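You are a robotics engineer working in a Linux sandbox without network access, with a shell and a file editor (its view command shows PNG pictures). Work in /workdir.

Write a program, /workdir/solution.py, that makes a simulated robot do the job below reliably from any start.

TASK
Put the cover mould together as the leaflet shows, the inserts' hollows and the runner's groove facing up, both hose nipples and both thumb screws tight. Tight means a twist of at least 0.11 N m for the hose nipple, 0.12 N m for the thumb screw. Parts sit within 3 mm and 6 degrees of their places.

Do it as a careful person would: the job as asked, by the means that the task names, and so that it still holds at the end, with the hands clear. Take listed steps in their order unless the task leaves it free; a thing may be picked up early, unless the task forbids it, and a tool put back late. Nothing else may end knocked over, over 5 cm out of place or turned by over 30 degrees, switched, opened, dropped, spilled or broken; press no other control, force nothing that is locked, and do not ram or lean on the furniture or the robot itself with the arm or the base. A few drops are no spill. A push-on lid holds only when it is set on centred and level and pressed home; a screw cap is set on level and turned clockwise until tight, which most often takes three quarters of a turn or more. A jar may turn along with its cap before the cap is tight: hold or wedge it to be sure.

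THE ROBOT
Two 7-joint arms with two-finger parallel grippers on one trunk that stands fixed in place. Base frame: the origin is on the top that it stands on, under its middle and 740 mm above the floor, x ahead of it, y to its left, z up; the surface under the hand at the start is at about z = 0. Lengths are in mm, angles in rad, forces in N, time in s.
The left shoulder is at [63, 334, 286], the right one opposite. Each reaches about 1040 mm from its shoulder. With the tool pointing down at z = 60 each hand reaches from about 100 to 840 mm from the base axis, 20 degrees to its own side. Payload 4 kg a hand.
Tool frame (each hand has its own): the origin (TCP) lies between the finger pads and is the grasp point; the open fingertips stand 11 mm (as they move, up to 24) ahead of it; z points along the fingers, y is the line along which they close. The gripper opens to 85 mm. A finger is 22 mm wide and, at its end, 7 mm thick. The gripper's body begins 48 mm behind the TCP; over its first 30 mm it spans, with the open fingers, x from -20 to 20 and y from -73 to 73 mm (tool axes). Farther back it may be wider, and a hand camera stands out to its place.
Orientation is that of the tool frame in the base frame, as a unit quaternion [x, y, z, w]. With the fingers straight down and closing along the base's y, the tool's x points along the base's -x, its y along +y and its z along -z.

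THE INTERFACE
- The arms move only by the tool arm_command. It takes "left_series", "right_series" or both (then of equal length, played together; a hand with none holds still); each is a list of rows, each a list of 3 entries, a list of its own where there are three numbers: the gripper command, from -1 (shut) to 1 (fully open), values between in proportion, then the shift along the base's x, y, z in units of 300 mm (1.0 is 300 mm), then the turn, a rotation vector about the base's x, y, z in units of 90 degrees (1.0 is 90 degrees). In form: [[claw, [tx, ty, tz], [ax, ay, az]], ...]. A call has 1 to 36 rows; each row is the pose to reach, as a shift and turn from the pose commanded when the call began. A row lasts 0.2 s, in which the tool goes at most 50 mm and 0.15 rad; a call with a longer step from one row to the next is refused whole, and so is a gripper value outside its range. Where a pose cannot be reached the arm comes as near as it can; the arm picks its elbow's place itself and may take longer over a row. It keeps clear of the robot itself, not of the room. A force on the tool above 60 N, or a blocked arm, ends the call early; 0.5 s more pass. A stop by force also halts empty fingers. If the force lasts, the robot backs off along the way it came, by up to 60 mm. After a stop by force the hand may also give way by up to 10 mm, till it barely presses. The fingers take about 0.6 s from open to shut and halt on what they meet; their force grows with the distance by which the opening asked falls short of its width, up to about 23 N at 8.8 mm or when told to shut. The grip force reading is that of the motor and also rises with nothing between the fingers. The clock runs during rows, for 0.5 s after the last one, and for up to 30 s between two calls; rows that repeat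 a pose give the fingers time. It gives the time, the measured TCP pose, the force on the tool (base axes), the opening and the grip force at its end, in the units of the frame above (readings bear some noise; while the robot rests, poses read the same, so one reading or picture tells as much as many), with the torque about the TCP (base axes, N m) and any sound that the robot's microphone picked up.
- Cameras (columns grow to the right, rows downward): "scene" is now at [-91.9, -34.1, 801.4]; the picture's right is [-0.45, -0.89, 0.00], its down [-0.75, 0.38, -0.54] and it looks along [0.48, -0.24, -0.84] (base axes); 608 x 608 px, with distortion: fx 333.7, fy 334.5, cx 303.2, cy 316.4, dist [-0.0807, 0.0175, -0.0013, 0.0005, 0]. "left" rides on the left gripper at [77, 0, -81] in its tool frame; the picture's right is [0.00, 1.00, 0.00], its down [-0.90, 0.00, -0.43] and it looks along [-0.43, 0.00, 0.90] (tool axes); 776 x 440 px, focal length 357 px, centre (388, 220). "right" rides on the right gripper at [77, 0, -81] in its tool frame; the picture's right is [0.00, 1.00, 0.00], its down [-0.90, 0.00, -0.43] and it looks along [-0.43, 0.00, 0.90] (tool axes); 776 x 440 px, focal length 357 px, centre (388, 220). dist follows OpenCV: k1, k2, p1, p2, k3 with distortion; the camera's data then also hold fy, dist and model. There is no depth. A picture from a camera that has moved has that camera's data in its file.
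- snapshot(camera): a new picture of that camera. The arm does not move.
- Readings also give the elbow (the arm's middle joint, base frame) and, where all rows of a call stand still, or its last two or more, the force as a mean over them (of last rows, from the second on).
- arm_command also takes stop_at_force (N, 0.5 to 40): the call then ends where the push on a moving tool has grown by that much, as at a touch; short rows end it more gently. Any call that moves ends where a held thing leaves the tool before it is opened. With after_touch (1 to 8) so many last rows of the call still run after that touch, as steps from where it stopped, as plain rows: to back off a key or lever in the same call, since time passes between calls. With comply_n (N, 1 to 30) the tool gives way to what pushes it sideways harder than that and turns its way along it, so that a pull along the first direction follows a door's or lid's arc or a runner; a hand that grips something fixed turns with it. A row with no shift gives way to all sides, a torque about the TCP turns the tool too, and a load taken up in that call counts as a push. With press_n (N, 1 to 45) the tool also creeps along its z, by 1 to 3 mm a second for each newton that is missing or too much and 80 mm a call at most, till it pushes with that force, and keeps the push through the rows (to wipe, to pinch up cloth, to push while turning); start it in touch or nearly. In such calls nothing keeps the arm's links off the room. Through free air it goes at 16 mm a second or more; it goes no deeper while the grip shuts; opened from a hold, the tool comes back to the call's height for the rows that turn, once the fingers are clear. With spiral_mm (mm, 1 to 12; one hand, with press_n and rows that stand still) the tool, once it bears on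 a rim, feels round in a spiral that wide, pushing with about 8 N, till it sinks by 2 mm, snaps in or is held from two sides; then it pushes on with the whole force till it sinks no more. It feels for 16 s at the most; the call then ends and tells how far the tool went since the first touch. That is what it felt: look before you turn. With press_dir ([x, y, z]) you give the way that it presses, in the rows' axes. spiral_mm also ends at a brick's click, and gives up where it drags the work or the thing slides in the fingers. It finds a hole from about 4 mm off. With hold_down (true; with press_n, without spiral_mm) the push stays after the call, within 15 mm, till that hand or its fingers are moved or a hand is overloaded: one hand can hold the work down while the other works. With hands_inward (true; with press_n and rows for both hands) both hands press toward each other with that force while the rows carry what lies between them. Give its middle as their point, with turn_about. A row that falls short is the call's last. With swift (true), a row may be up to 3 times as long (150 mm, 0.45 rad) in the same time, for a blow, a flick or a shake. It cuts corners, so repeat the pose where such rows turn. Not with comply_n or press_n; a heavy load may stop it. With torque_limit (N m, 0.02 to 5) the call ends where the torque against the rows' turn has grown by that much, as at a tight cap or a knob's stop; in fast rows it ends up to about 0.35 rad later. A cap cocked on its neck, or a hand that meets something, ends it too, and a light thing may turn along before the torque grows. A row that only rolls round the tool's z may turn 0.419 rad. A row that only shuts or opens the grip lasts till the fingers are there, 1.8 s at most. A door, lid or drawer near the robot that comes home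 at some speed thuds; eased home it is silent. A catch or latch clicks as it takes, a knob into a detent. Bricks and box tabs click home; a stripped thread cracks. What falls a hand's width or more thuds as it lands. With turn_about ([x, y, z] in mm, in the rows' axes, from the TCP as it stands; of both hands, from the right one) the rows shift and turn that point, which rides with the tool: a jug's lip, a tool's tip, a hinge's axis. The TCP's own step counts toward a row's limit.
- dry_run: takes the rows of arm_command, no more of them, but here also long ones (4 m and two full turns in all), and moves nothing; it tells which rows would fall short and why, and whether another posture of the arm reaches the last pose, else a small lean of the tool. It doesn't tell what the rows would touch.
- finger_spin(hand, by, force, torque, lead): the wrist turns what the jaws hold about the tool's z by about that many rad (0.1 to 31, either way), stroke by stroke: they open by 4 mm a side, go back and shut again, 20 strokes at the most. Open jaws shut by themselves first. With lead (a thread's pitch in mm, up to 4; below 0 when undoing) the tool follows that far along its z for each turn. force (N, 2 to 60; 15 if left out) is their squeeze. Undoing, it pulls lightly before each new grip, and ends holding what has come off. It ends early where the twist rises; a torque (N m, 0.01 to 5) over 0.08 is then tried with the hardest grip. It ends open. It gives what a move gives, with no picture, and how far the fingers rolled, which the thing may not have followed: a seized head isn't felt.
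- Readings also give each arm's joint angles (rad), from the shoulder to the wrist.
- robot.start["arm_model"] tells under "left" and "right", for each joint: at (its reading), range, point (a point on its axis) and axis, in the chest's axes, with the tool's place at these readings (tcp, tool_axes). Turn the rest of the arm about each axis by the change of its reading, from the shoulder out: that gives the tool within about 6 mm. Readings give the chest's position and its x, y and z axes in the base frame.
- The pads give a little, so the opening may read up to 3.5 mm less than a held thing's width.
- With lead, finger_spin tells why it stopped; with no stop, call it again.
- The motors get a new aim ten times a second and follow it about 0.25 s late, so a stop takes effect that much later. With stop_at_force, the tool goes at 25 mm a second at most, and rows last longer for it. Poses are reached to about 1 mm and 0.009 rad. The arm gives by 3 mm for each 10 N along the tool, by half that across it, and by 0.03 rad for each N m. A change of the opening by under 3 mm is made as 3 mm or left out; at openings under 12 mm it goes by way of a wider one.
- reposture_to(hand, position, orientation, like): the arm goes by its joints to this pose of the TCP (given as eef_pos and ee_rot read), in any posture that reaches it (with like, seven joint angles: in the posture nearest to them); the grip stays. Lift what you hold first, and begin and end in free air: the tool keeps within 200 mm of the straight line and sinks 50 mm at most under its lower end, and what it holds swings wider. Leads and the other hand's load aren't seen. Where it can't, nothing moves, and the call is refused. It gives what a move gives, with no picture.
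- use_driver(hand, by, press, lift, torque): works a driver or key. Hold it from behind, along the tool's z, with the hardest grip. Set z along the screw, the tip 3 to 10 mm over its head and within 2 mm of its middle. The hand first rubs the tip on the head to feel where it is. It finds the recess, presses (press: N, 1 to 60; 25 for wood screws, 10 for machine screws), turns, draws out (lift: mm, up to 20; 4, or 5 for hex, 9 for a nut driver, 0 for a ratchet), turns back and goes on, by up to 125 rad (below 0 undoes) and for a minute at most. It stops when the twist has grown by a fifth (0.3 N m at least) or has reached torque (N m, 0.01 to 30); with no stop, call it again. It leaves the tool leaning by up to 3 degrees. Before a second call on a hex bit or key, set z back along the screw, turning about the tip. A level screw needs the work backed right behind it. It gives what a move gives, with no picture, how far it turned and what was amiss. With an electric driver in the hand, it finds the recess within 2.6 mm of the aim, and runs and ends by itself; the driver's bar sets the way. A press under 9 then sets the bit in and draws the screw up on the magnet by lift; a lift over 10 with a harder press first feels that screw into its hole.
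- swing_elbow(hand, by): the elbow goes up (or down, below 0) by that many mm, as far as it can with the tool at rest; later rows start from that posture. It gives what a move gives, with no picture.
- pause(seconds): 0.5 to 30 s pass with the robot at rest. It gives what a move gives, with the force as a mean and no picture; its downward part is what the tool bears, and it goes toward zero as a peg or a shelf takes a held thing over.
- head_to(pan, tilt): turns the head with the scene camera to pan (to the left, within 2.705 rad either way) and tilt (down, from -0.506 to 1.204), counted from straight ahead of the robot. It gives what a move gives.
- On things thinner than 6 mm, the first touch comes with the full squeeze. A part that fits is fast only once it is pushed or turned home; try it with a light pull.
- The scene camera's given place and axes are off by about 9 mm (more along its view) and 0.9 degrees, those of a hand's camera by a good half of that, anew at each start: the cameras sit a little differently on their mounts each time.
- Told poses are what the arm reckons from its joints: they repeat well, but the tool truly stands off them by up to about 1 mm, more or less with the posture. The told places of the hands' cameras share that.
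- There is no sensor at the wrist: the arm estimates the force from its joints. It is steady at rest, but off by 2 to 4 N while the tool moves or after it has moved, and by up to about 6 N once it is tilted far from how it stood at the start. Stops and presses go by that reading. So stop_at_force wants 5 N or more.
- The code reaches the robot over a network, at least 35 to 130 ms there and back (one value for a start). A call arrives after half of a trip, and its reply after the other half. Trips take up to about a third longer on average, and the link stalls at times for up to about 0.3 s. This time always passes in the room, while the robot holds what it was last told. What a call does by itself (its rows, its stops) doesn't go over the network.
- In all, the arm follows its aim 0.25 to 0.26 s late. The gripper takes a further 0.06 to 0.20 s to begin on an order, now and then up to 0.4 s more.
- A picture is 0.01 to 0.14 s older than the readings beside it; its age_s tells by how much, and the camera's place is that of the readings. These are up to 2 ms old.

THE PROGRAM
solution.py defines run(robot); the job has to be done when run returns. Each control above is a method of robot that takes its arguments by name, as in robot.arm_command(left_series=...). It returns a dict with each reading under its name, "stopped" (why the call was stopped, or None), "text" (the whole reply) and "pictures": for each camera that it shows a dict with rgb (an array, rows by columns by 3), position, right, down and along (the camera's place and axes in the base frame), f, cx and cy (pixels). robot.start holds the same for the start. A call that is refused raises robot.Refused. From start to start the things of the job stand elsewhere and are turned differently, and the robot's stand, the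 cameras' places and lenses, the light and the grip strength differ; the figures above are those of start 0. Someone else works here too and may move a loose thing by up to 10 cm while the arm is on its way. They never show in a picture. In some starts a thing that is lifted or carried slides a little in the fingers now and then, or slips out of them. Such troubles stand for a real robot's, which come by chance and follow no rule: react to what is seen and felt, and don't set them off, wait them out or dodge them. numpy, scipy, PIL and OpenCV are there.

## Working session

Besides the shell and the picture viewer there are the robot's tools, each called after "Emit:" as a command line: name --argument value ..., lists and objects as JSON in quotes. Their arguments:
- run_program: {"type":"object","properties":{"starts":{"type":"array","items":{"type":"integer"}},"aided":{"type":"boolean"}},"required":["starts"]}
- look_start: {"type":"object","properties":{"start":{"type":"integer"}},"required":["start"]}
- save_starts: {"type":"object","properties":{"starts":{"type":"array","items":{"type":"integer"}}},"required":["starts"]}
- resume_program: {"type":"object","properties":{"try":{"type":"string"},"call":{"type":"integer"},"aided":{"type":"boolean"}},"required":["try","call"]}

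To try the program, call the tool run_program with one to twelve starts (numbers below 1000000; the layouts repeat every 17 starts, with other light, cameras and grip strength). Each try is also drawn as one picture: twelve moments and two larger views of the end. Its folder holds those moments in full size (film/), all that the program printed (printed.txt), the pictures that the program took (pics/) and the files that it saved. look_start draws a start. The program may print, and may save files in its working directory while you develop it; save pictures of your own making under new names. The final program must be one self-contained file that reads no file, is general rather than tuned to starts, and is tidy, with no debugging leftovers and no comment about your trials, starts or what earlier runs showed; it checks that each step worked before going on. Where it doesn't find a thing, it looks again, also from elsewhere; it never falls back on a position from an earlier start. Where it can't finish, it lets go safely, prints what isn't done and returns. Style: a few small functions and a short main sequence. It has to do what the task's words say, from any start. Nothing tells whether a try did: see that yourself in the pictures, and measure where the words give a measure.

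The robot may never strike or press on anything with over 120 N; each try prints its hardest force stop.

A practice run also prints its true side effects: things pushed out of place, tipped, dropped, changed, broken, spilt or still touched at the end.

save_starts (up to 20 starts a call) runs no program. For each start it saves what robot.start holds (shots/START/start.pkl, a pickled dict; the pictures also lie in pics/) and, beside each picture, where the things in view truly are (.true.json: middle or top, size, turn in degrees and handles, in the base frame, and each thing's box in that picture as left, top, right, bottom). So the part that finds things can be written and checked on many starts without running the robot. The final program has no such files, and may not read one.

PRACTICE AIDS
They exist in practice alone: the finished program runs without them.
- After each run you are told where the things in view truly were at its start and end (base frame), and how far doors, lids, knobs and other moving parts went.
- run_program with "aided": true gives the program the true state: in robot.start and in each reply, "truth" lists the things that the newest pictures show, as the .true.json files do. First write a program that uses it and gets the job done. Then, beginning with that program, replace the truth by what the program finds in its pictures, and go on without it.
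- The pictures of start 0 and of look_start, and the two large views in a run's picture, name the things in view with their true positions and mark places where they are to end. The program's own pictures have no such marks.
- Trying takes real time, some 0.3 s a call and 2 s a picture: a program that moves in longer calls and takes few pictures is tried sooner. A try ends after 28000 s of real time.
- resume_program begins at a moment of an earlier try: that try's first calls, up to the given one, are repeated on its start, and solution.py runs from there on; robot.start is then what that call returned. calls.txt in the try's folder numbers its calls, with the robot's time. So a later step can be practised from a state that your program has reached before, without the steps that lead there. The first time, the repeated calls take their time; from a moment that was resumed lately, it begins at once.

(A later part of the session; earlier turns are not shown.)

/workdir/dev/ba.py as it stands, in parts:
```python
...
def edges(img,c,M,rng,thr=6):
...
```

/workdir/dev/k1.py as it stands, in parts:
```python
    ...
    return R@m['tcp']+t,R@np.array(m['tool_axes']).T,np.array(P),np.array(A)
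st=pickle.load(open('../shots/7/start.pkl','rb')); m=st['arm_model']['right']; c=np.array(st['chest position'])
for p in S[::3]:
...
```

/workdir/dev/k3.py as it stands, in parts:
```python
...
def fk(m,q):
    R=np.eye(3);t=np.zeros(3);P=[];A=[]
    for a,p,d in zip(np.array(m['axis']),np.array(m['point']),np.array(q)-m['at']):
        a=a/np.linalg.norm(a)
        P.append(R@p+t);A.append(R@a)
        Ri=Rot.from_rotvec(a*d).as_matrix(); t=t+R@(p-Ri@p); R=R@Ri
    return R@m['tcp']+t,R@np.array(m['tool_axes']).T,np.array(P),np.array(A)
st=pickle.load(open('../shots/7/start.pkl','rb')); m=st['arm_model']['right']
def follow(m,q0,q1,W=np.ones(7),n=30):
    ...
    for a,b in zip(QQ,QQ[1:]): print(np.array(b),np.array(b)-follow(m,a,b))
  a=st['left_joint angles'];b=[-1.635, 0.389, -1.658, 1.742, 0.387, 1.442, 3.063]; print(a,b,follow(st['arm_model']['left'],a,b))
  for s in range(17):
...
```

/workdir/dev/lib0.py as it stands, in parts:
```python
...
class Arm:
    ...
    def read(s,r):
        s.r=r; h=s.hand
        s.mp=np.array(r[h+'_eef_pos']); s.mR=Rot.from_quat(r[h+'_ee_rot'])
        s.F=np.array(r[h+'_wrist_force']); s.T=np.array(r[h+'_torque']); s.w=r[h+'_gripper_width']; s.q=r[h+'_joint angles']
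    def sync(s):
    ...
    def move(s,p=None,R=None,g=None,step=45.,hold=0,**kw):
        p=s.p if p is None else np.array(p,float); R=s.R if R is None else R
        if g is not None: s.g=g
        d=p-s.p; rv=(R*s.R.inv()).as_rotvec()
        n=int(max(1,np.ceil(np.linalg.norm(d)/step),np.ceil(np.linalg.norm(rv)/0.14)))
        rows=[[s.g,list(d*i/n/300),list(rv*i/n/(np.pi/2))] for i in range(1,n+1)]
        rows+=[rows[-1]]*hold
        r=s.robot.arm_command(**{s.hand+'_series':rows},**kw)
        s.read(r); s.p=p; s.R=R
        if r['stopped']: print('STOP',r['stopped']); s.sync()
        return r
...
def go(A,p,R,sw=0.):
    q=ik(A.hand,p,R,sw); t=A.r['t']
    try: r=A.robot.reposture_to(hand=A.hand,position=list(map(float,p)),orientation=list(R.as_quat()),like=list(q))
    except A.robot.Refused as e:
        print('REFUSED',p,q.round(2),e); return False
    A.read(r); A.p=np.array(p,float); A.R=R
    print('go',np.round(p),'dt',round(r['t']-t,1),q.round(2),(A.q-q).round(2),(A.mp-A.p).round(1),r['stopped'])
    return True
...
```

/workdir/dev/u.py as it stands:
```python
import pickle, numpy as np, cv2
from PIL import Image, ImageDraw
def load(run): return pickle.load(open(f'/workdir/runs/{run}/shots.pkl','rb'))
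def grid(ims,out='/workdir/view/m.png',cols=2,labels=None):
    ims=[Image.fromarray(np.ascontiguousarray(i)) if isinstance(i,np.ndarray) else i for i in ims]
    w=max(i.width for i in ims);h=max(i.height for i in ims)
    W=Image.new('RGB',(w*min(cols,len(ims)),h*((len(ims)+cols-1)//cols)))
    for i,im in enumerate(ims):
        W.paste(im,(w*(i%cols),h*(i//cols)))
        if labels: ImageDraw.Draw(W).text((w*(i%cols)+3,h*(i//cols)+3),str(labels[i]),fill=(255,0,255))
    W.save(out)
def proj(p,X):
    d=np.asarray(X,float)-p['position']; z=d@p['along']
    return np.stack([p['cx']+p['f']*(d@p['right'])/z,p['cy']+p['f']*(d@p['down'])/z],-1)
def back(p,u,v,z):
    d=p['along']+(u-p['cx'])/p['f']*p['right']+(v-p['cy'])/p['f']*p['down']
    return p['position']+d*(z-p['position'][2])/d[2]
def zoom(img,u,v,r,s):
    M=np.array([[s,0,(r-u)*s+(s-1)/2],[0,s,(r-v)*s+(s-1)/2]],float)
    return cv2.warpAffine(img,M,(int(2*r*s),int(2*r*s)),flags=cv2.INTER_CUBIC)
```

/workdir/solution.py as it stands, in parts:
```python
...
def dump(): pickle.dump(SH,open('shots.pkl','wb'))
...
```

View /workdir/view/m.png

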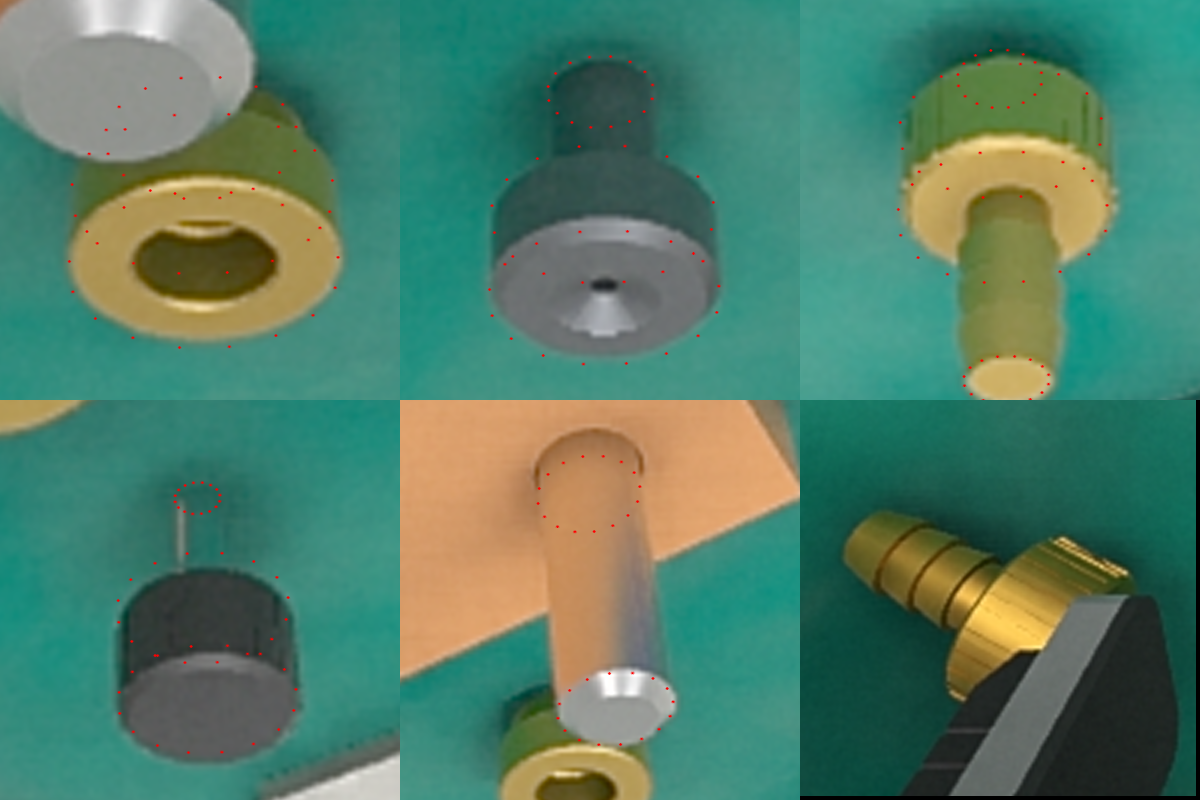

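```bash
cd /workdir/dev; python3 - <<'EOF'
from u import *
import json
def L(n):
    p=json.load(open(f'../runs/002_start7/pics/{n}_right.json')); return {k:np.array(v) for k,v in p.items()}
def tri(*obs):
    A=0;b=0
    for p,u,v in obs:
        d=back(p,u,v,0)-p['position']; d/=np.linalg.norm(d); M=np.eye(3)-np.outer(d,d); A=A+M; b=b+M@p['position']
    return np.linalg.solve(A,b).round(1)
f=lambda n,u,v:(L(n),775-u,439-v)
print('4 corner',tri(f('009',714,159),f('004',1179-776,159)))
print('10 corner',tri(f('023',436,1029-880),f('018',846-776,1029-880)))
A=tri(f('009',714,159),f('004',1179-776,159));B=tri(f('023',436,1029-880),f('018',846-776,1029-880))
n=np.array([A[2]-B[2],0,B[0]-A[0]]); n/=np.linalg.norm(n); print(n)
def onp(p,u,v):
    d=back(p,u,v,0)-p['position']; return (p['position']+d*((A-p['position'])@n)/(d@n)).round(1)
print(onp(*f('009',271,117)),onp(*f('004',1334-776,117)),onp(*f('023',262,1180-880)),onp(*f('018',1351-776,1177-880)))
S=load('003_start7'); print('pole',back(S[4],699,210,0),back(S[5],736,220,0))
EOF
mkdir -p src; cat > src/a_shapes.py <<'EOF'
"""Puts the cover mould together: runner bar, inserts, hose nipples, pillars,
top plate, guide bushes, sprue bush, locating ring and thumb screws.

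Every part is found in the hand cameras' pictures by fitting its known shape to
their edges. Lengths are in mm, angles in rad, poses are 4 x 4 matrices.
"""
from dataclasses import dataclass, field
from itertools import product

import cv2
import numpy as np
from numpy.linalg import inv, norm
from scipy.ndimage import gaussian_filter1d
from scipy.spatial.transform import Rotation

PI = np.pi
SIDES = (-1, 1)


class Trouble(Exception):
    """A step did not work."""


# ---------------------------------------------------------------- poses

def pose(xyz=(0, 0, 0), yaw=0.0, pitch=0.0, roll=0.0):
    T = np.eye(4)
    T[:3, :3] = turn((0, 0, yaw)) @ turn((0, pitch, 0)) @ turn((roll, 0, 0))
    T[:3, 3] = xyz
    return T


def turn(vector):
    return cv2.Rodrigues(np.array(vector, float))[0]


def placed(T, points):
    return np.asarray(points, float) @ T[:3, :3].T + T[:3, 3]


def step_between(a, b):
    """Shift and rotation vector, in the base's axes, that take a to b."""
    spin = Rotation.from_matrix(b[:3, :3] @ a[:3, :3].T).as_rotvec()
    return np.concatenate([b[:3, 3] - a[:3, 3], spin])


def stepped(T, step):
    T = T.copy()
    T[:3, 3] += step[:3]
    if len(step) > 3:
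        T[:3, :3] = turn(step[3:]) @ T[:3, :3]
    return T


def raised(T, by):
    return stepped(T, (0, 0, by))


def line(a, b, stride=40.0):
    """Poses from a (left out) to b, close enough to each other to be rows."""
    step = step_between(a, b)
    n = int(max(norm(step[:3]) / stride, norm(step[3:]) / 0.13)) + 1
    return [stepped(a, step * (i + 1) / n) for i in range(n)]


def heading(T):
    return np.arctan2(T[1, 0], T[0, 0])


def apart(a, b):
    """Distance between two poses, seen from above."""
    return norm(a[:2, 3] - b[:2, 3])


# ---------------------------------------------------------------- shapes

def block(a, b, z0, z1, x=0.0, y=0.0):
    """A solid: middle, half sizes, radius of its upright edges."""
    return (x, y, (z0 + z1) / 2, a, b, (z1 - z0) / 2, 0.0)


def drum(r, z0, z1):
    return block(r, r, z0, z1)[:6] + (r,)


def circle(r, z, x=0.0, y=0.0):
    """An edge: rows of a point and its tangent."""
    a = np.linspace(0, 2 * PI, int(12 + 2.5 * r), endpoint=False)
    c, s, o = np.cos(a), np.sin(a), 0 * a
    return np.c_[x + r * c, y + r * s, z + o, -s, c, o]


def segment(a, b):
    a, b = np.array(a, float), np.array(b, float)
    length = norm(b - a)
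    along = np.linspace(1.5, length - 1.5, int(2 + length ** 0.7))[:, None]
    tangent = (b - a) / length
    return np.c_[a + along * tangent, 0 * along + tangent]


def oblong(a, b, z, x=0.0, y=0.0):
    ends = [(x - a, y - b, z), (x + a, y - b, z), (x + a, y + b, z), (x - a, y + b, z)]
    return np.vstack([segment(ends[i - 1], ends[i]) for i in range(4)])


@dataclass(eq=False)
class Shape:
    name: str
    solids: list
    edges: list = field(default_factory=list)


@dataclass(eq=False)
class Thing:
    shape: Shape
    T: np.ndarray


class Solids:
    """The solids of some things, for asking how far points are from them."""

    def __init__(self, things):
        rows = [(inv(t.T), s) for t in things for s in t.shape.solids]
        frames, self.sizes = (np.array(part) for part in zip(*rows))
        self.axes = frames[:, :3, :3]
        self.origins = frames[:, :3, 3] - self.sizes[:, :3]

    def gap(self, points):
        local = np.abs(self.axes @ points.reshape(-1, 3).T + self.origins[:, :, None])
        radius = self.sizes[:, 6:]
        x, y, z = (local[:, k] - self.sizes[:, 3 + k, None] for k in range(3))
        flat = corner_gap(x + radius, y + radius) - radius
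        return corner_gap(flat, z).min(0).reshape(points.shape[:-1])


def corner_gap(a, b):
    most = np.maximum(a, b)
    return np.where(np.minimum(a, b) > 0, np.sqrt(a * a + b * b), most)


CORNERS = [(46 * i, 78 * j) for i, j in product(SIDES, SIDES)]
POCKETS = [(19 * i, 47 * j) for i, j in product(SIDES, SIDES)]
PORTS = [(0, 121 * j) for j in SIDES]
TAPS = [(0, 21 * j) for j in SIDES]

BASE = Shape(
    "mould base",
    [block(62.5, 95, 0, 30), block(62.5, 135, 0, 12), block(16, 135, 0, 30)],
    [oblong(62.5, 95, 30), oblong(28.5, 7.5, 30)]
    + [oblong(10.5, 36.5, 30, *p) for p in POCKETS]
    + [circle(7.35, 30, *p) for p in CORNERS]
    + [circle(5, 30, *p) for p in PORTS]
    + [oblong(16, 20, 30, 0, 115 * j) for j in SIDES])
LEAFLET = Shape("leaflet", [block(150, 210, -100, 0, x=150)])
LEAFLET_SLOPE = 1.05
WALL = Shape("wall", [block(500, 3000, -100, 2000, x=500)])
TABLE = Shape("table", [block(3000, 3000, -500, 0)])
MAST = Shape("mast", [drum(58, 0, 900)])
ARM_FOOT = Shape("arm's foot", [drum(50, 0, 200), drum(70, 200, 340)])
EOF
cat > src/c_arm.py <<'EOF'


# ---------------------------------------------------------------- arms

def fingertip(opening):
    """How far the fingertips stand ahead of the TCP."""
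    return np.sqrt(57.1 ** 2 - (opening / 2 - 5) ** 2) - 32.8


def hand_balls(opening):
    """The gripper and its camera as balls (x, y, z, radius) in the tool frame."""
    tip, half = fingertip(opening), opening / 2
    balls = [(0, 0, -70, 24), (82, 0, -92, 32), (50, 25, -155, 30), (50, -25, -155, 30)]
    balls += [(0, 0, z, 44) for z in (-115, -150, -190, -230)]
    for s in SIDES:
        balls += [(x, s * (half + 3.5), tip - 3.5, 3.5) for x in (-8, 0, 8)]
        balls += [(x, s * (half + 5), tip - z, 5.5) for x in (-6, 6) for z in (12, 22, 32)]
        balls += [(0, s * (half + 15), tip - 50, 18), (0, s * (half / 2 + 34), -58, 21)]
    return np.array(balls)


def placed_balls(T, balls):
    return np.c_[placed(T, balls[:, :3]), balls[:, 3]]


class Links:
    """One arm's kinematics, from the model that the robot gives."""

    def __init__(self, model, chest):
        self.rest, self.limits = np.array(model["at"]), np.array(model["range"])
        self.points = np.array(model["point"]) + chest
        self.axes = np.array(model["axis"]) / norm(model["axis"], axis=1)[:, None]
        self.tool = pose(np.add(model["tcp"], chest))
        self.tool[:3, :3] = Rotation.from_matrix(np.transpose(model["tool_axes"])).as_matrix()
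        T, points, axes = self.forward(np.zeros(7))
        self.shoulder = np.r_[points[0, :2], points[1, 2]]
        self.lengths = np.diff([*points[1::2, 2], T[2, 3]])
        self.signs, self.stretched = np.sign(axes.sum(1)), T[:3, :3]

    def forward(self, q):
        T, points, axes = np.eye(4), [], []
        for point, axis, angle in zip(self.points, self.axes, q - self.rest):
            points.append(T[:3, :3] @ point + T[:3, 3])
            axes.append(T[:3, :3] @ axis)
            T[:3, :3] = T[:3, :3] @ turn(axis * angle)
            T[:3, 3] = points[-1] - T[:3, :3] @ point
        return T @ self.tool, np.array(points), np.array(axes)

    def posture(self, T, swivel):
        """Joint angles for a pose with the third joint at swivel, or None."""
        upper, fore, hand = self.lengths
        x, y, z = T[:3, 3] - hand * T[:3, 2] - self.shoulder
        bend = (x * x + y * y + z * z - upper ** 2 - fore ** 2) / (2 * upper * fore)
        out = fore * np.sqrt(max(1 - bend ** 2, 0))
        side = out * np.sin(swivel) / np.hypot(x, y)
        if abs(bend) > 0.96 or abs(side) > 0.95:
            return None
        q = [np.arctan2(y, x) - np.arcsin(side),
             np.arctan2(np.hypot(x, y) * np.sqrt(1 - side ** 2), z)
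             - np.arctan2(out * np.cos(swivel), upper + fore * bend), swivel, np.arccos(bend)]
        R = (pose(yaw=q[0], pitch=q[1]) @ pose(yaw=q[2], pitch=q[3]))[:3, :3].T
        R = R @ T[:3, :3] @ self.stretched.T
        q.append(np.arctan(R[1, 2] / R[0, 2]))
        R = turn((0, 0, -q[4])) @ R
        q += [np.arctan2(R[0, 2], R[2, 2]), np.arctan2(R[1, 0], R[1, 1])]
        q = np.array(q) * self.signs
        return q if self.allows(q, 1.5) else None

    def allows(self, q, spare=1.0):
        margin = spare * np.array([0.2, 0.1, 1.0, 0.03, 0.2, 0.08, 0.2])
        return np.all((q > self.limits[:, 0] + margin) & (q < self.limits[:, 1] - margin))

    def follow(self, q, poses):
        """The joint angles with which the arm follows rows, or None if it can't."""
        path = []
        for goal in poses:
            for _ in range(3):
                T, points, axes = self.forward(q)
                jacobian = np.r_[np.cross(axes, T[:3, 3] - points).T, axes.T]
                error = step_between(T, goal)
                change = jacobian.T @ np.linalg.solve(jacobian @ jacobian.T, error)
                q = q + change
                if norm(change) < 0.02:
                    break
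            if norm(change) > 0.02 or not self.allows(q):
                return None
            path.append(q)
        return path

    def balls(self, q, hand):
        """The whole arm as balls, with those of its hand."""
        T, points, _ = self.forward(q)
        shoulder, elbow, wrist = points[1::2]
        share = np.array([[0.4], [0.6], [0.8], [1.0]])
        middles = np.r_[shoulder + share * (elbow - shoulder), elbow + share * (wrist - elbow)]
        return np.r_[np.c_[middles, (52, 52, 58, 68, 50, 48, 50, 54)], placed_balls(T, hand)]


class Room:
    """What one arm has to keep clear of."""

    def __init__(self, things, other_arm):
        self.solids, self.other = Solids(things), other_arm.balls()

    def spare(self, balls):
        """The least clearance of the balls beyond a margin that grows with their size."""
        gaps = self.solids.gap(balls[:, :3])
        others = norm(balls[:, None, :3] - self.other[:, :3], axis=2) - self.other[:, 3] - 20
        return (np.minimum(gaps, others.min(1)) - 1.15 * balls[:, 3]).min()


SWIVELS = (0, -0.4, 0.4, -0.8, 0.8, -1.2, 1.2)


class Arm:
    def __init__(self, robot, name):
        self.robot, self.name = robot, name
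        self.links = Links(robot.start["arm_model"][name], robot.start["chest position"])
        self.opening, self.held = 85.0, None
        self.camera_fix, self.calibrated = np.eye(4), False
        self.read(robot.start)
        self.aim = self.T

    def read(self, reply):
        self.T = pose(reply[self.name + "_eef_pos"])
        self.T[:3, :3] = Rotation.from_quat(reply[self.name + "_ee_rot"]).as_matrix()
        self.q = np.array(reply[self.name + "_joint angles"])
        self.width = reply[self.name + "_gripper_width"]
        self.force = np.array(reply[self.name + "_wrist_force"])
        self.torque = np.array(reply[self.name + "_torque"])

    def call(self, control, goal, **arguments):
        """Runs a control that should end at goal, and keeps track of the commanded pose."""
        try:
            reply = getattr(self.robot, control)(**arguments)
        except self.robot.Refused as refusal:
            raise Trouble(f"{control} was refused: {refusal}")
        self.read(reply)
        miss = step_between(goal, self.T)
        arrived = not reply["stopped"] and norm(miss[:3]) < 1.5 and norm(miss[3:]) < 0.015
        self.aim = stepped(goal, 0.25 * miss) if arrived else self.T
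        return reply

    def series(self, poses):
        steps = [step_between(self.aim, T) for T in poses]
        claw = self.opening / 42.5 - 1
        rows = [[claw, (s[:3] / 300).tolist(), (s[3:] * 2 / PI).tolist()] for s in steps]
        return {self.name + "_series": rows}

    def rows(self, poses, **options):
        return self.call("arm_command", poses[-1], **self.series(poses), **options)

    def glide(self, poses):
        """Moves through free air."""
        for i in range(0, len(poses), 36):
            self.check(self.rows(poses[i:i + 36]), poses[:i + 36][-1])

    def reposture(self, T, q):
        self.check(self.call(
            "reposture_to", T, hand=self.name, position=T[:3, 3].tolist(), like=q.tolist(),
            orientation=Rotation.from_matrix(T[:3, :3]).as_quat().tolist()), T)

    def check(self, reply, goal):
        miss = step_between(goal, self.T)
        if reply["stopped"] or norm(miss[:3]) > 5 or norm(miss[3:]) > 0.05:
            raise Trouble(reply["stopped"] or f"the {self.name} hand fell short")

    def hand(self):
        balls = hand_balls(self.width)
        if self.held:
            balls = np.r_[balls, placed_balls(self.held.T, self.held.shape.balls())]
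        return balls

    def balls(self):
        return self.links.balls(self.q, self.hand())

    def reach(self, room, poses, hand):
        """The first swivel with which all poses are clear, its clearance and last posture."""
        if min(room.spare(placed_balls(T, hand)) for T in poses) > 0:
            for swivel in SWIVELS:
                postures = [self.links.posture(T, swivel) for T in poses]
                if all(q is not None for q in postures):
                    spare = min(room.spare(self.links.balls(q, hand)) for q in postures)
                    if spare > 0:
                        return swivel, spare, postures[-1]
        return None

    def travel(self, room, goal, onward=None):
        """Goes up, across and down to goal, in a posture that also reaches onward."""
        links, hand = self.links, self.hand()
        least = min(room.spare(self.balls()), room.spare(placed_balls(goal, hand)), 2) - 2

        def clear(path, balls=hand):
            return path and room.spare(np.vstack([links.balls(q, balls) for q in path])) > least

        def arrives(q, poses):
            path = links.follow(q, poses)
            return clear(path) and (onward is None or clear(
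                links.follow(path[-1], line(goal, onward)), hand[:0]))

        ways = []
        for lift, swivel in product((0, 20, 45, 90, 180, 280), SWIVELS):
            level = max(self.aim[2, 3], goal[2, 3]) + lift
            top, over = (raised(T, level - T[2, 3]) for T in (self.aim, goal))
            rise, fall, q = line(self.aim, top), line(over, goal), links.posture(over, swivel)
            if q is None or not arrives(q, [over] + fall):
                continue
            risen = links.follow(self.q, rise)
            if not clear(risen):
                continue
            joints = list(np.linspace(risen[-1], q, int(np.abs(q - risen[-1]).max() / 0.1) + 2))
            poses = rise + self.across(top, joints, over) + fall
            if arrives(self.q, poses) and abs(links.follow(self.q, poses)[-1][2] - q[2]) < 0.9:
                return self.glide(poses + [goal])
            if clear(joints):
                ways.append((rise, over, q, fall))
            if ways and lift > ways[0][1][2, 3] - max(self.aim[2, 3], goal[2, 3]) + 1:
                break
        if not ways:
            raise Trouble(f"the {self.name} arm has no clear way")
        rise, over, q, fall = ways[0]
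        self.glide(rise)
        self.reposture(over, q)
        self.glide(fall + [goal])

    def across(self, top, joints, over):
        """Level rows along the track that the tool takes when the joints turn evenly."""
        track = [self.links.forward(q)[0] for q in np.linspace(joints[0], joints[-1], 4 * len(joints))]
        poses, last = [top], top
        for T in track[1:-1] + [over]:
            T = raised(T, top[2, 3] - T[2, 3])
            if len(line(poses[-1], T)) > 1:
                poses += line(poses[-1], last)
            last = T
        return poses[1:] + line(poses[-1], over)
EOF
```

```text
4 corner [ 676.1 -121.4  243.1]
10 corner [588.2  80.3  90.6]
[ 0.86638414  0.         -0.49937814]
[690.6 190.3 268.3] [ 690.9 -229.4  268.8] [540.8 189.8   8.3] [ 541.6 -230.6    9.8]
pole [46.30641602  7.28402194  0.        ] [45.75378123  2.89260246  0.        ]
```

```bash
cd /workdir/dev; cat > src/b_view0.py <<'EOF'

CAMERA = pose((77, 0, -81.3), pitch=-0.4456) @ pose(yaw=PI / 2)
class View:
    def __init__(self, arm):
        p = arm.robot.snapshot(camera=arm.name)["pictures"][arm.name]
        self.p = dict(p, tp=arm.T[:3, 3].copy(), w=arm.width, hand=arm.name, q=arm.q)
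        del self.p['rgb']; self.p['png']=cv2.imencode('.png',p['rgb'])[1]
def viewpoints(target, distance):
    for yaw, pitch in product(np.arange(16) * PI / 8, (0.44, 0.22, 0.66, 0, -0.25, -0.5)):
        T = pose(yaw=yaw, pitch=PI + pitch)
        yield abs(pitch - 0.44), stepped(T, target - placed(T @ CAMERA, (0, 0, distance)))
def look(arms, things, target, distance):
    solids=Solids(things)
    options=[]
    for arm in arms:
        for cost, T in viewpoints(target, distance):
            q = arm.links.posture(T, 0)
            if q is not None and solids.gap(np.linspace(target, (T@CAMERA)[:3,3], 10)[2:]).min()>0:
                options.append((cost + 0.15*np.abs(q-arm.q).max() + (0.2 if arm.name=='left' else 0), arm, T))
    for cost, arm, T in sorted(options, key=lambda o:o[0]):
        room=Room(things,[a for a in arms if a is not arm][0])
        if arm.reach(room,[T],arm.hand()):
            try:
                arm.travel(room,T)
            except Trouble as e:
                print('trouble',e); continue
            print('look',target,arm.name,round(cost,2),arm.q)
            return View(arm)
    print('no view of',target)
import pickle,time
class Spy:
    def __init__(s,r): s.r=r; s.start=r.start; s.Refused=r.Refused; s.t=0
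    def __getattr__(s,n):
        def f(**k):
            r=getattr(s.r,n)(**k)
            if 't' in r: print('  ',n,round(r['t']-s.t,1),r['stopped'],[l for l in r['text'].split('\n') if not l.startswith(('t:','left_','right_','chest','head'))]); s.t=r['t']
            return r
        return f
def run(robot):
    pil=[t['centre'] for t in robot.start['truth'] if t['name']=='guide pillar'][0]
    robot=Spy(robot)
    B=pose((pil[0]-10,pil[1]+193,0))
    L,R=arms=[Arm(robot,'left'),Arm(robot,'right')]
    things=[Thing(TABLE,pose()),Thing(MAST,pose()),Thing(BASE,B),Thing(LEAFLET,B@pose((236,0,0),pitch=-LEAFLET_SLOPE)),Thing(WALL,B@pose((0,-425,0),yaw=-PI/2)),Thing(WALL,B@pose((440,0,0)))]+[Thing(ARM_FOOT,pose((*a.links.shoulder[:2],0))) for a in arms]
    V=[]
    L.travel(Room(things,R),pose((360,400,330),yaw=-1,pitch=PI)); print(L.q)
    R.travel(Room(things,L),pose((400,-200,430),yaw=-.4,pitch=PI+.44)); print(R.q)
    V.append(View(R))
    for x,y in [(-170,-260),(20,-260),(200,-260),(150,0),(0,0),(-170,0),(-170,260),(20,260),(200,260)]:
        if y>0 and x<0 and B[1,3]>-150: R.travel(Room(things,L),pose((350,-280,250),yaw=-1,pitch=PI))
        v=look(arms,things,placed(B,(x,y,10)),330)
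        if v: V.append(v)
    pickle.dump([v.p for v in V],open('shots.pkl','wb'))
EOF
cat src/a_shapes.py src/c_arm.py src/b_view0.py > ../solution.py
cat > fake.py <<'EOF'
"""kinematic stand-in for the robot, for planner checks"""
import pickle, json, numpy as np
from scipy.spatial.transform import Rotation as Rot
class Fake:
    class Refused(Exception): pass
    def __init__(s,n,S):
        s.S=S; s.start=pickle.load(open(f'/workdir/shots/{n}/start.pkl','rb')); s.start['truth']=json.load(open(f'/workdir/shots/{n}/pics/000_scene.true.json'))['things']
        s.st=dict(s.start); s.L={h:S.Links(s.start['arm_model'][h],s.start['chest position']) for h in('left','right')}; s.q={h:np.array(s.start[h+'_joint angles']) for h in s.L}
        for h in s.L: s.upd(h)
        s.start.update(s.st); s.nrep=0
    def upd(s,h):
        T=s.L[h].forward(s.q[h])[0]; s.st.update({h+'_eef_pos':T[:3,3],h+'_ee_rot':Rot.from_matrix(T[:3,:3]).as_quat(),h+'_joint angles':s.q[h].round(3),'text':'t:'}); return dict(s.st)
    def arm_command(s,left_series=None,right_series=None,**k):
        h='left' if left_series else 'right'; rows=left_series or right_series; assert len(rows)<=36
        d=np.diff([[0]*6]+[list(np.array(r[1])*300)+list(np.array(r[2])*np.pi/2) for r in rows],axis=0)
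        T=s.L[h].forward(s.q[h])[0]; P=[s.S.stepped(T,np.r_[np.array(r[1])*300,np.array(r[2])*np.pi/2]) for r in rows]
        for a,b in zip([T]+P,P):
            d=s.S.step_between(a,b); assert np.linalg.norm(d[:3])<=50 and np.linalg.norm(d[3:])<=.15,d
        al=s.L[h].allows; s.L[h].allows=lambda q:al(q,0)
        s.q[h]=s.L[h].follow(s.q[h],P+P[-1:])[-1]; s.L[h].allows=al; s.st['t']+=.2*len(rows)+.5; s.st[h+'_gripper_width']=(rows[-1][0]+1)*42.5; return s.upd(h)
    def reposture_to(s,hand,position,orientation,like):
        T=s.S.pose(position); T[:3,:3]=Rot.from_quat(orientation).as_matrix(); q=s.L[hand].follow(np.array(like),[T,T])[-1]
        s.st['t']+=.5+abs(q-s.q[hand]).max()/.37; s.q[hand]=q; s.nrep+=1; return s.upd(hand)
    def snapshot(s,camera): return dict(pictures=s.start['pictures'])
EOF
python3 - <<'EOF'
import sys,time; sys.path.insert(0,'..')
import solution as S, fake
for n in (1,4):
    t=time.time(); r=fake.Fake(n,S); S.run(r); print('=====',n,time.time()-t,r.st['t'])
EOF
```

```text
   arm_command 7.7 None []
   arm_command 2.9 None []
[ 0.631 -0.028  0.853  1.805  0.022  1.356 -1.924]Traceback (most recent call last):
  File "<stdin>", line 4, in <module>
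  File "/workdir/dev/../solution.py", line 441, in run
    R.travel(Room(things,L),pose((400,-200,430),yaw=-.4,pitch=PI+.44)); print(R.q)
    ~~~~~~~~^^^^^^^^^^^^^^^^^^^^^^^^^^^^^^^^^^^^^^^^^^^^^^^^^^^^^^^^^^
  File "/workdir/dev/../solution.py", line 379, in travel
    raise Trouble(f"the {self.name} arm has no clear way")
solution.Trouble: the right arm has no clear way
```

```bash
cd /workdir/dev; python3 - <<'EOF'
import sys,time; sys.path.insert(0,'..')
from solution import *
import solution as S, fake
np.set_printoptions(precision=2,suppress=True,linewidth=150)
r=fake.Fake(1,S); R=Arm(r,'right'); G=pose((400,-200,430),yaw=-.4,pitch=PI+.44)
R.links.allows=lambda *a:True
print(R.links.lengths,R.links.signs,[R.links.posture(G,s) for s in (0,.4)])
EOF
```

```text
[420.8  314.37 309.5 ] [ 1.  1. -1.  1. -1.  1. -1.] [array([ 0.17,  0.38, -0.  ,  1.09, -0.26,  2.04,  2.5 ]), array([-0.06,  0.4 , -0.4 ,  1.09, -0.15,  2.02,  2.37])]
```

```bash
cd /workdir/dev; python3 - <<'EOF'
s=open('src/b_view0.py').read()
s=s.replace("""    R.travel(Room(things,L),pose((400,-200,430),yaw=-.4,pitch=PI+.44)); print(R.q)
    V.append(View(R))""","""    V.append(look(arms,things,np.array([300,-200,0]),520))""")
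open('src/b_view0.py','w').write(s)
EOF
cat src/a_shapes.py src/c_arm.py src/b_view0.py > ../solution.py; python3 - <<'EOF' | grep -v arm_command | awk '/=====/||/no view/||/troub/||n<1{print} /=====/{n++}'
import sys,time; sys.path.insert(0,'..')
import solution as S, fake
for n in range(1,17):
    t=time.time(); r=fake.Fake(n,S); S.run(r); print('=====',n,round(time.time()-t,1),round(r.st['t']),r.nrep)
EOF
```

```text
[ 0.631 -0.028  0.853  1.805  0.022  1.356 -1.924]
look [ 300 -200    0] right 0.43 [-0.339 -0.477 -0.182  1.929 -0.442  1.426  0.959]
look [ 130. -280.   10.] right 0.59 [-0.425 -0.441 -0.664  2.358 -0.292  1.155  0.715]
look [ 320. -280.   10.] right 0.32 [-0.639 -0.144 -0.664  2.234 -0.227  0.826  0.502]
look [ 500. -280.   10.] right 0.1 [-0.613  0.13  -0.618  2.118 -0.191  0.519  0.554]
   reposture_to 3.1 None []
look [450. -20.  10.] right 0.15 [ 0.353  0.362  0.     1.765 -0.525  0.925  1.52 ]
look [300. -20.  10.] right 0.04 [ 0.377  0.212 -0.116  1.986 -0.511  0.965  1.772]
look [130. -20.  10.] right 0.06 [ 0.53   0.058 -0.279  2.175 -0.523  0.969  1.86 ]
look [130. 240.  10.] right 0.14 [ 0.966  0.689 -0.359  1.245 -0.228  1.217  1.582]
look [320. 240.  10.] right 0.05 [ 0.819  0.607 -0.156  1.359 -0.346  0.974  1.192]
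look [500. 240.  10.] right 0.05 [ 0.738  0.769 -0.008  1.042 -0.363  1.052  0.965]
===== 1 1.3 48 1
trouble the right arm has no clear way
trouble the right arm has no clear way
trouble the right arm has no clear way
trouble the right arm has no clear way
trouble the right arm has no clear way
trouble the right arm has no clear way
trouble the right arm has no clear way
trouble the right arm has no clear way
trouble the right arm has no clear way
trouble the right arm has no clear way
trouble the right arm has no clear way
trouble the right arm has no clear way
===== 2 4.3 50 1
trouble the left arm has no clear way
trouble the left arm has no clear way
trouble the left arm has no clear way
trouble the right arm has no clear way
===== 3 3.6 52 1
trouble the left arm has no clear way
trouble the left arm has no clear way
===== 4 1.9 49 0
===== 5 1.2 43 0
===== 6 1.6 50 0
===== 7 1.5 45 1
===== 8 1.2 42 0
===== 9 1.2 44 1
===== 10 1.8 52 2
===== 11 1.7 46 1
===== 12 1.7 39 0
===== 13 2.1 56 3
===== 14 1.9 46 1
===== 15 1.5 43 0Traceback (most recent call last):
  File "<stdin>", line 4, in <module>
  File "/workdir/dev/../solution.py", line 443, in run
    if y>0 and x<0 and B[1,3]>-150: R.travel(Room(things,L),pose((350,-280,250),yaw=-1,pitch=PI))
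                                    ~~~~~~~~^^^^^^^^^^^^^^^^^^^^^^^^^^^^^^^^^^^^^^^^^^^^^^^^^^^^^
  File "/workdir/dev/../solution.py", line 379, in travel
    raise Trouble(f"the {self.name} arm has no clear way")
solution.Trouble: the right arm has no clear way
```

```bash
cd /workdir/dev; sed -i '/if y>0 and x<0/d' src/b_view0.py; sed -i "s/            if 't' in r: print/            if 't' in r and r['stopped']: print/; s/print('trouble',e); continue/continue/; /print('look'/d" src/b_view0.py; cat src/a_shapes.py src/c_arm.py src/b_view0.py > ../solution.py
```

```text
(no output)
```

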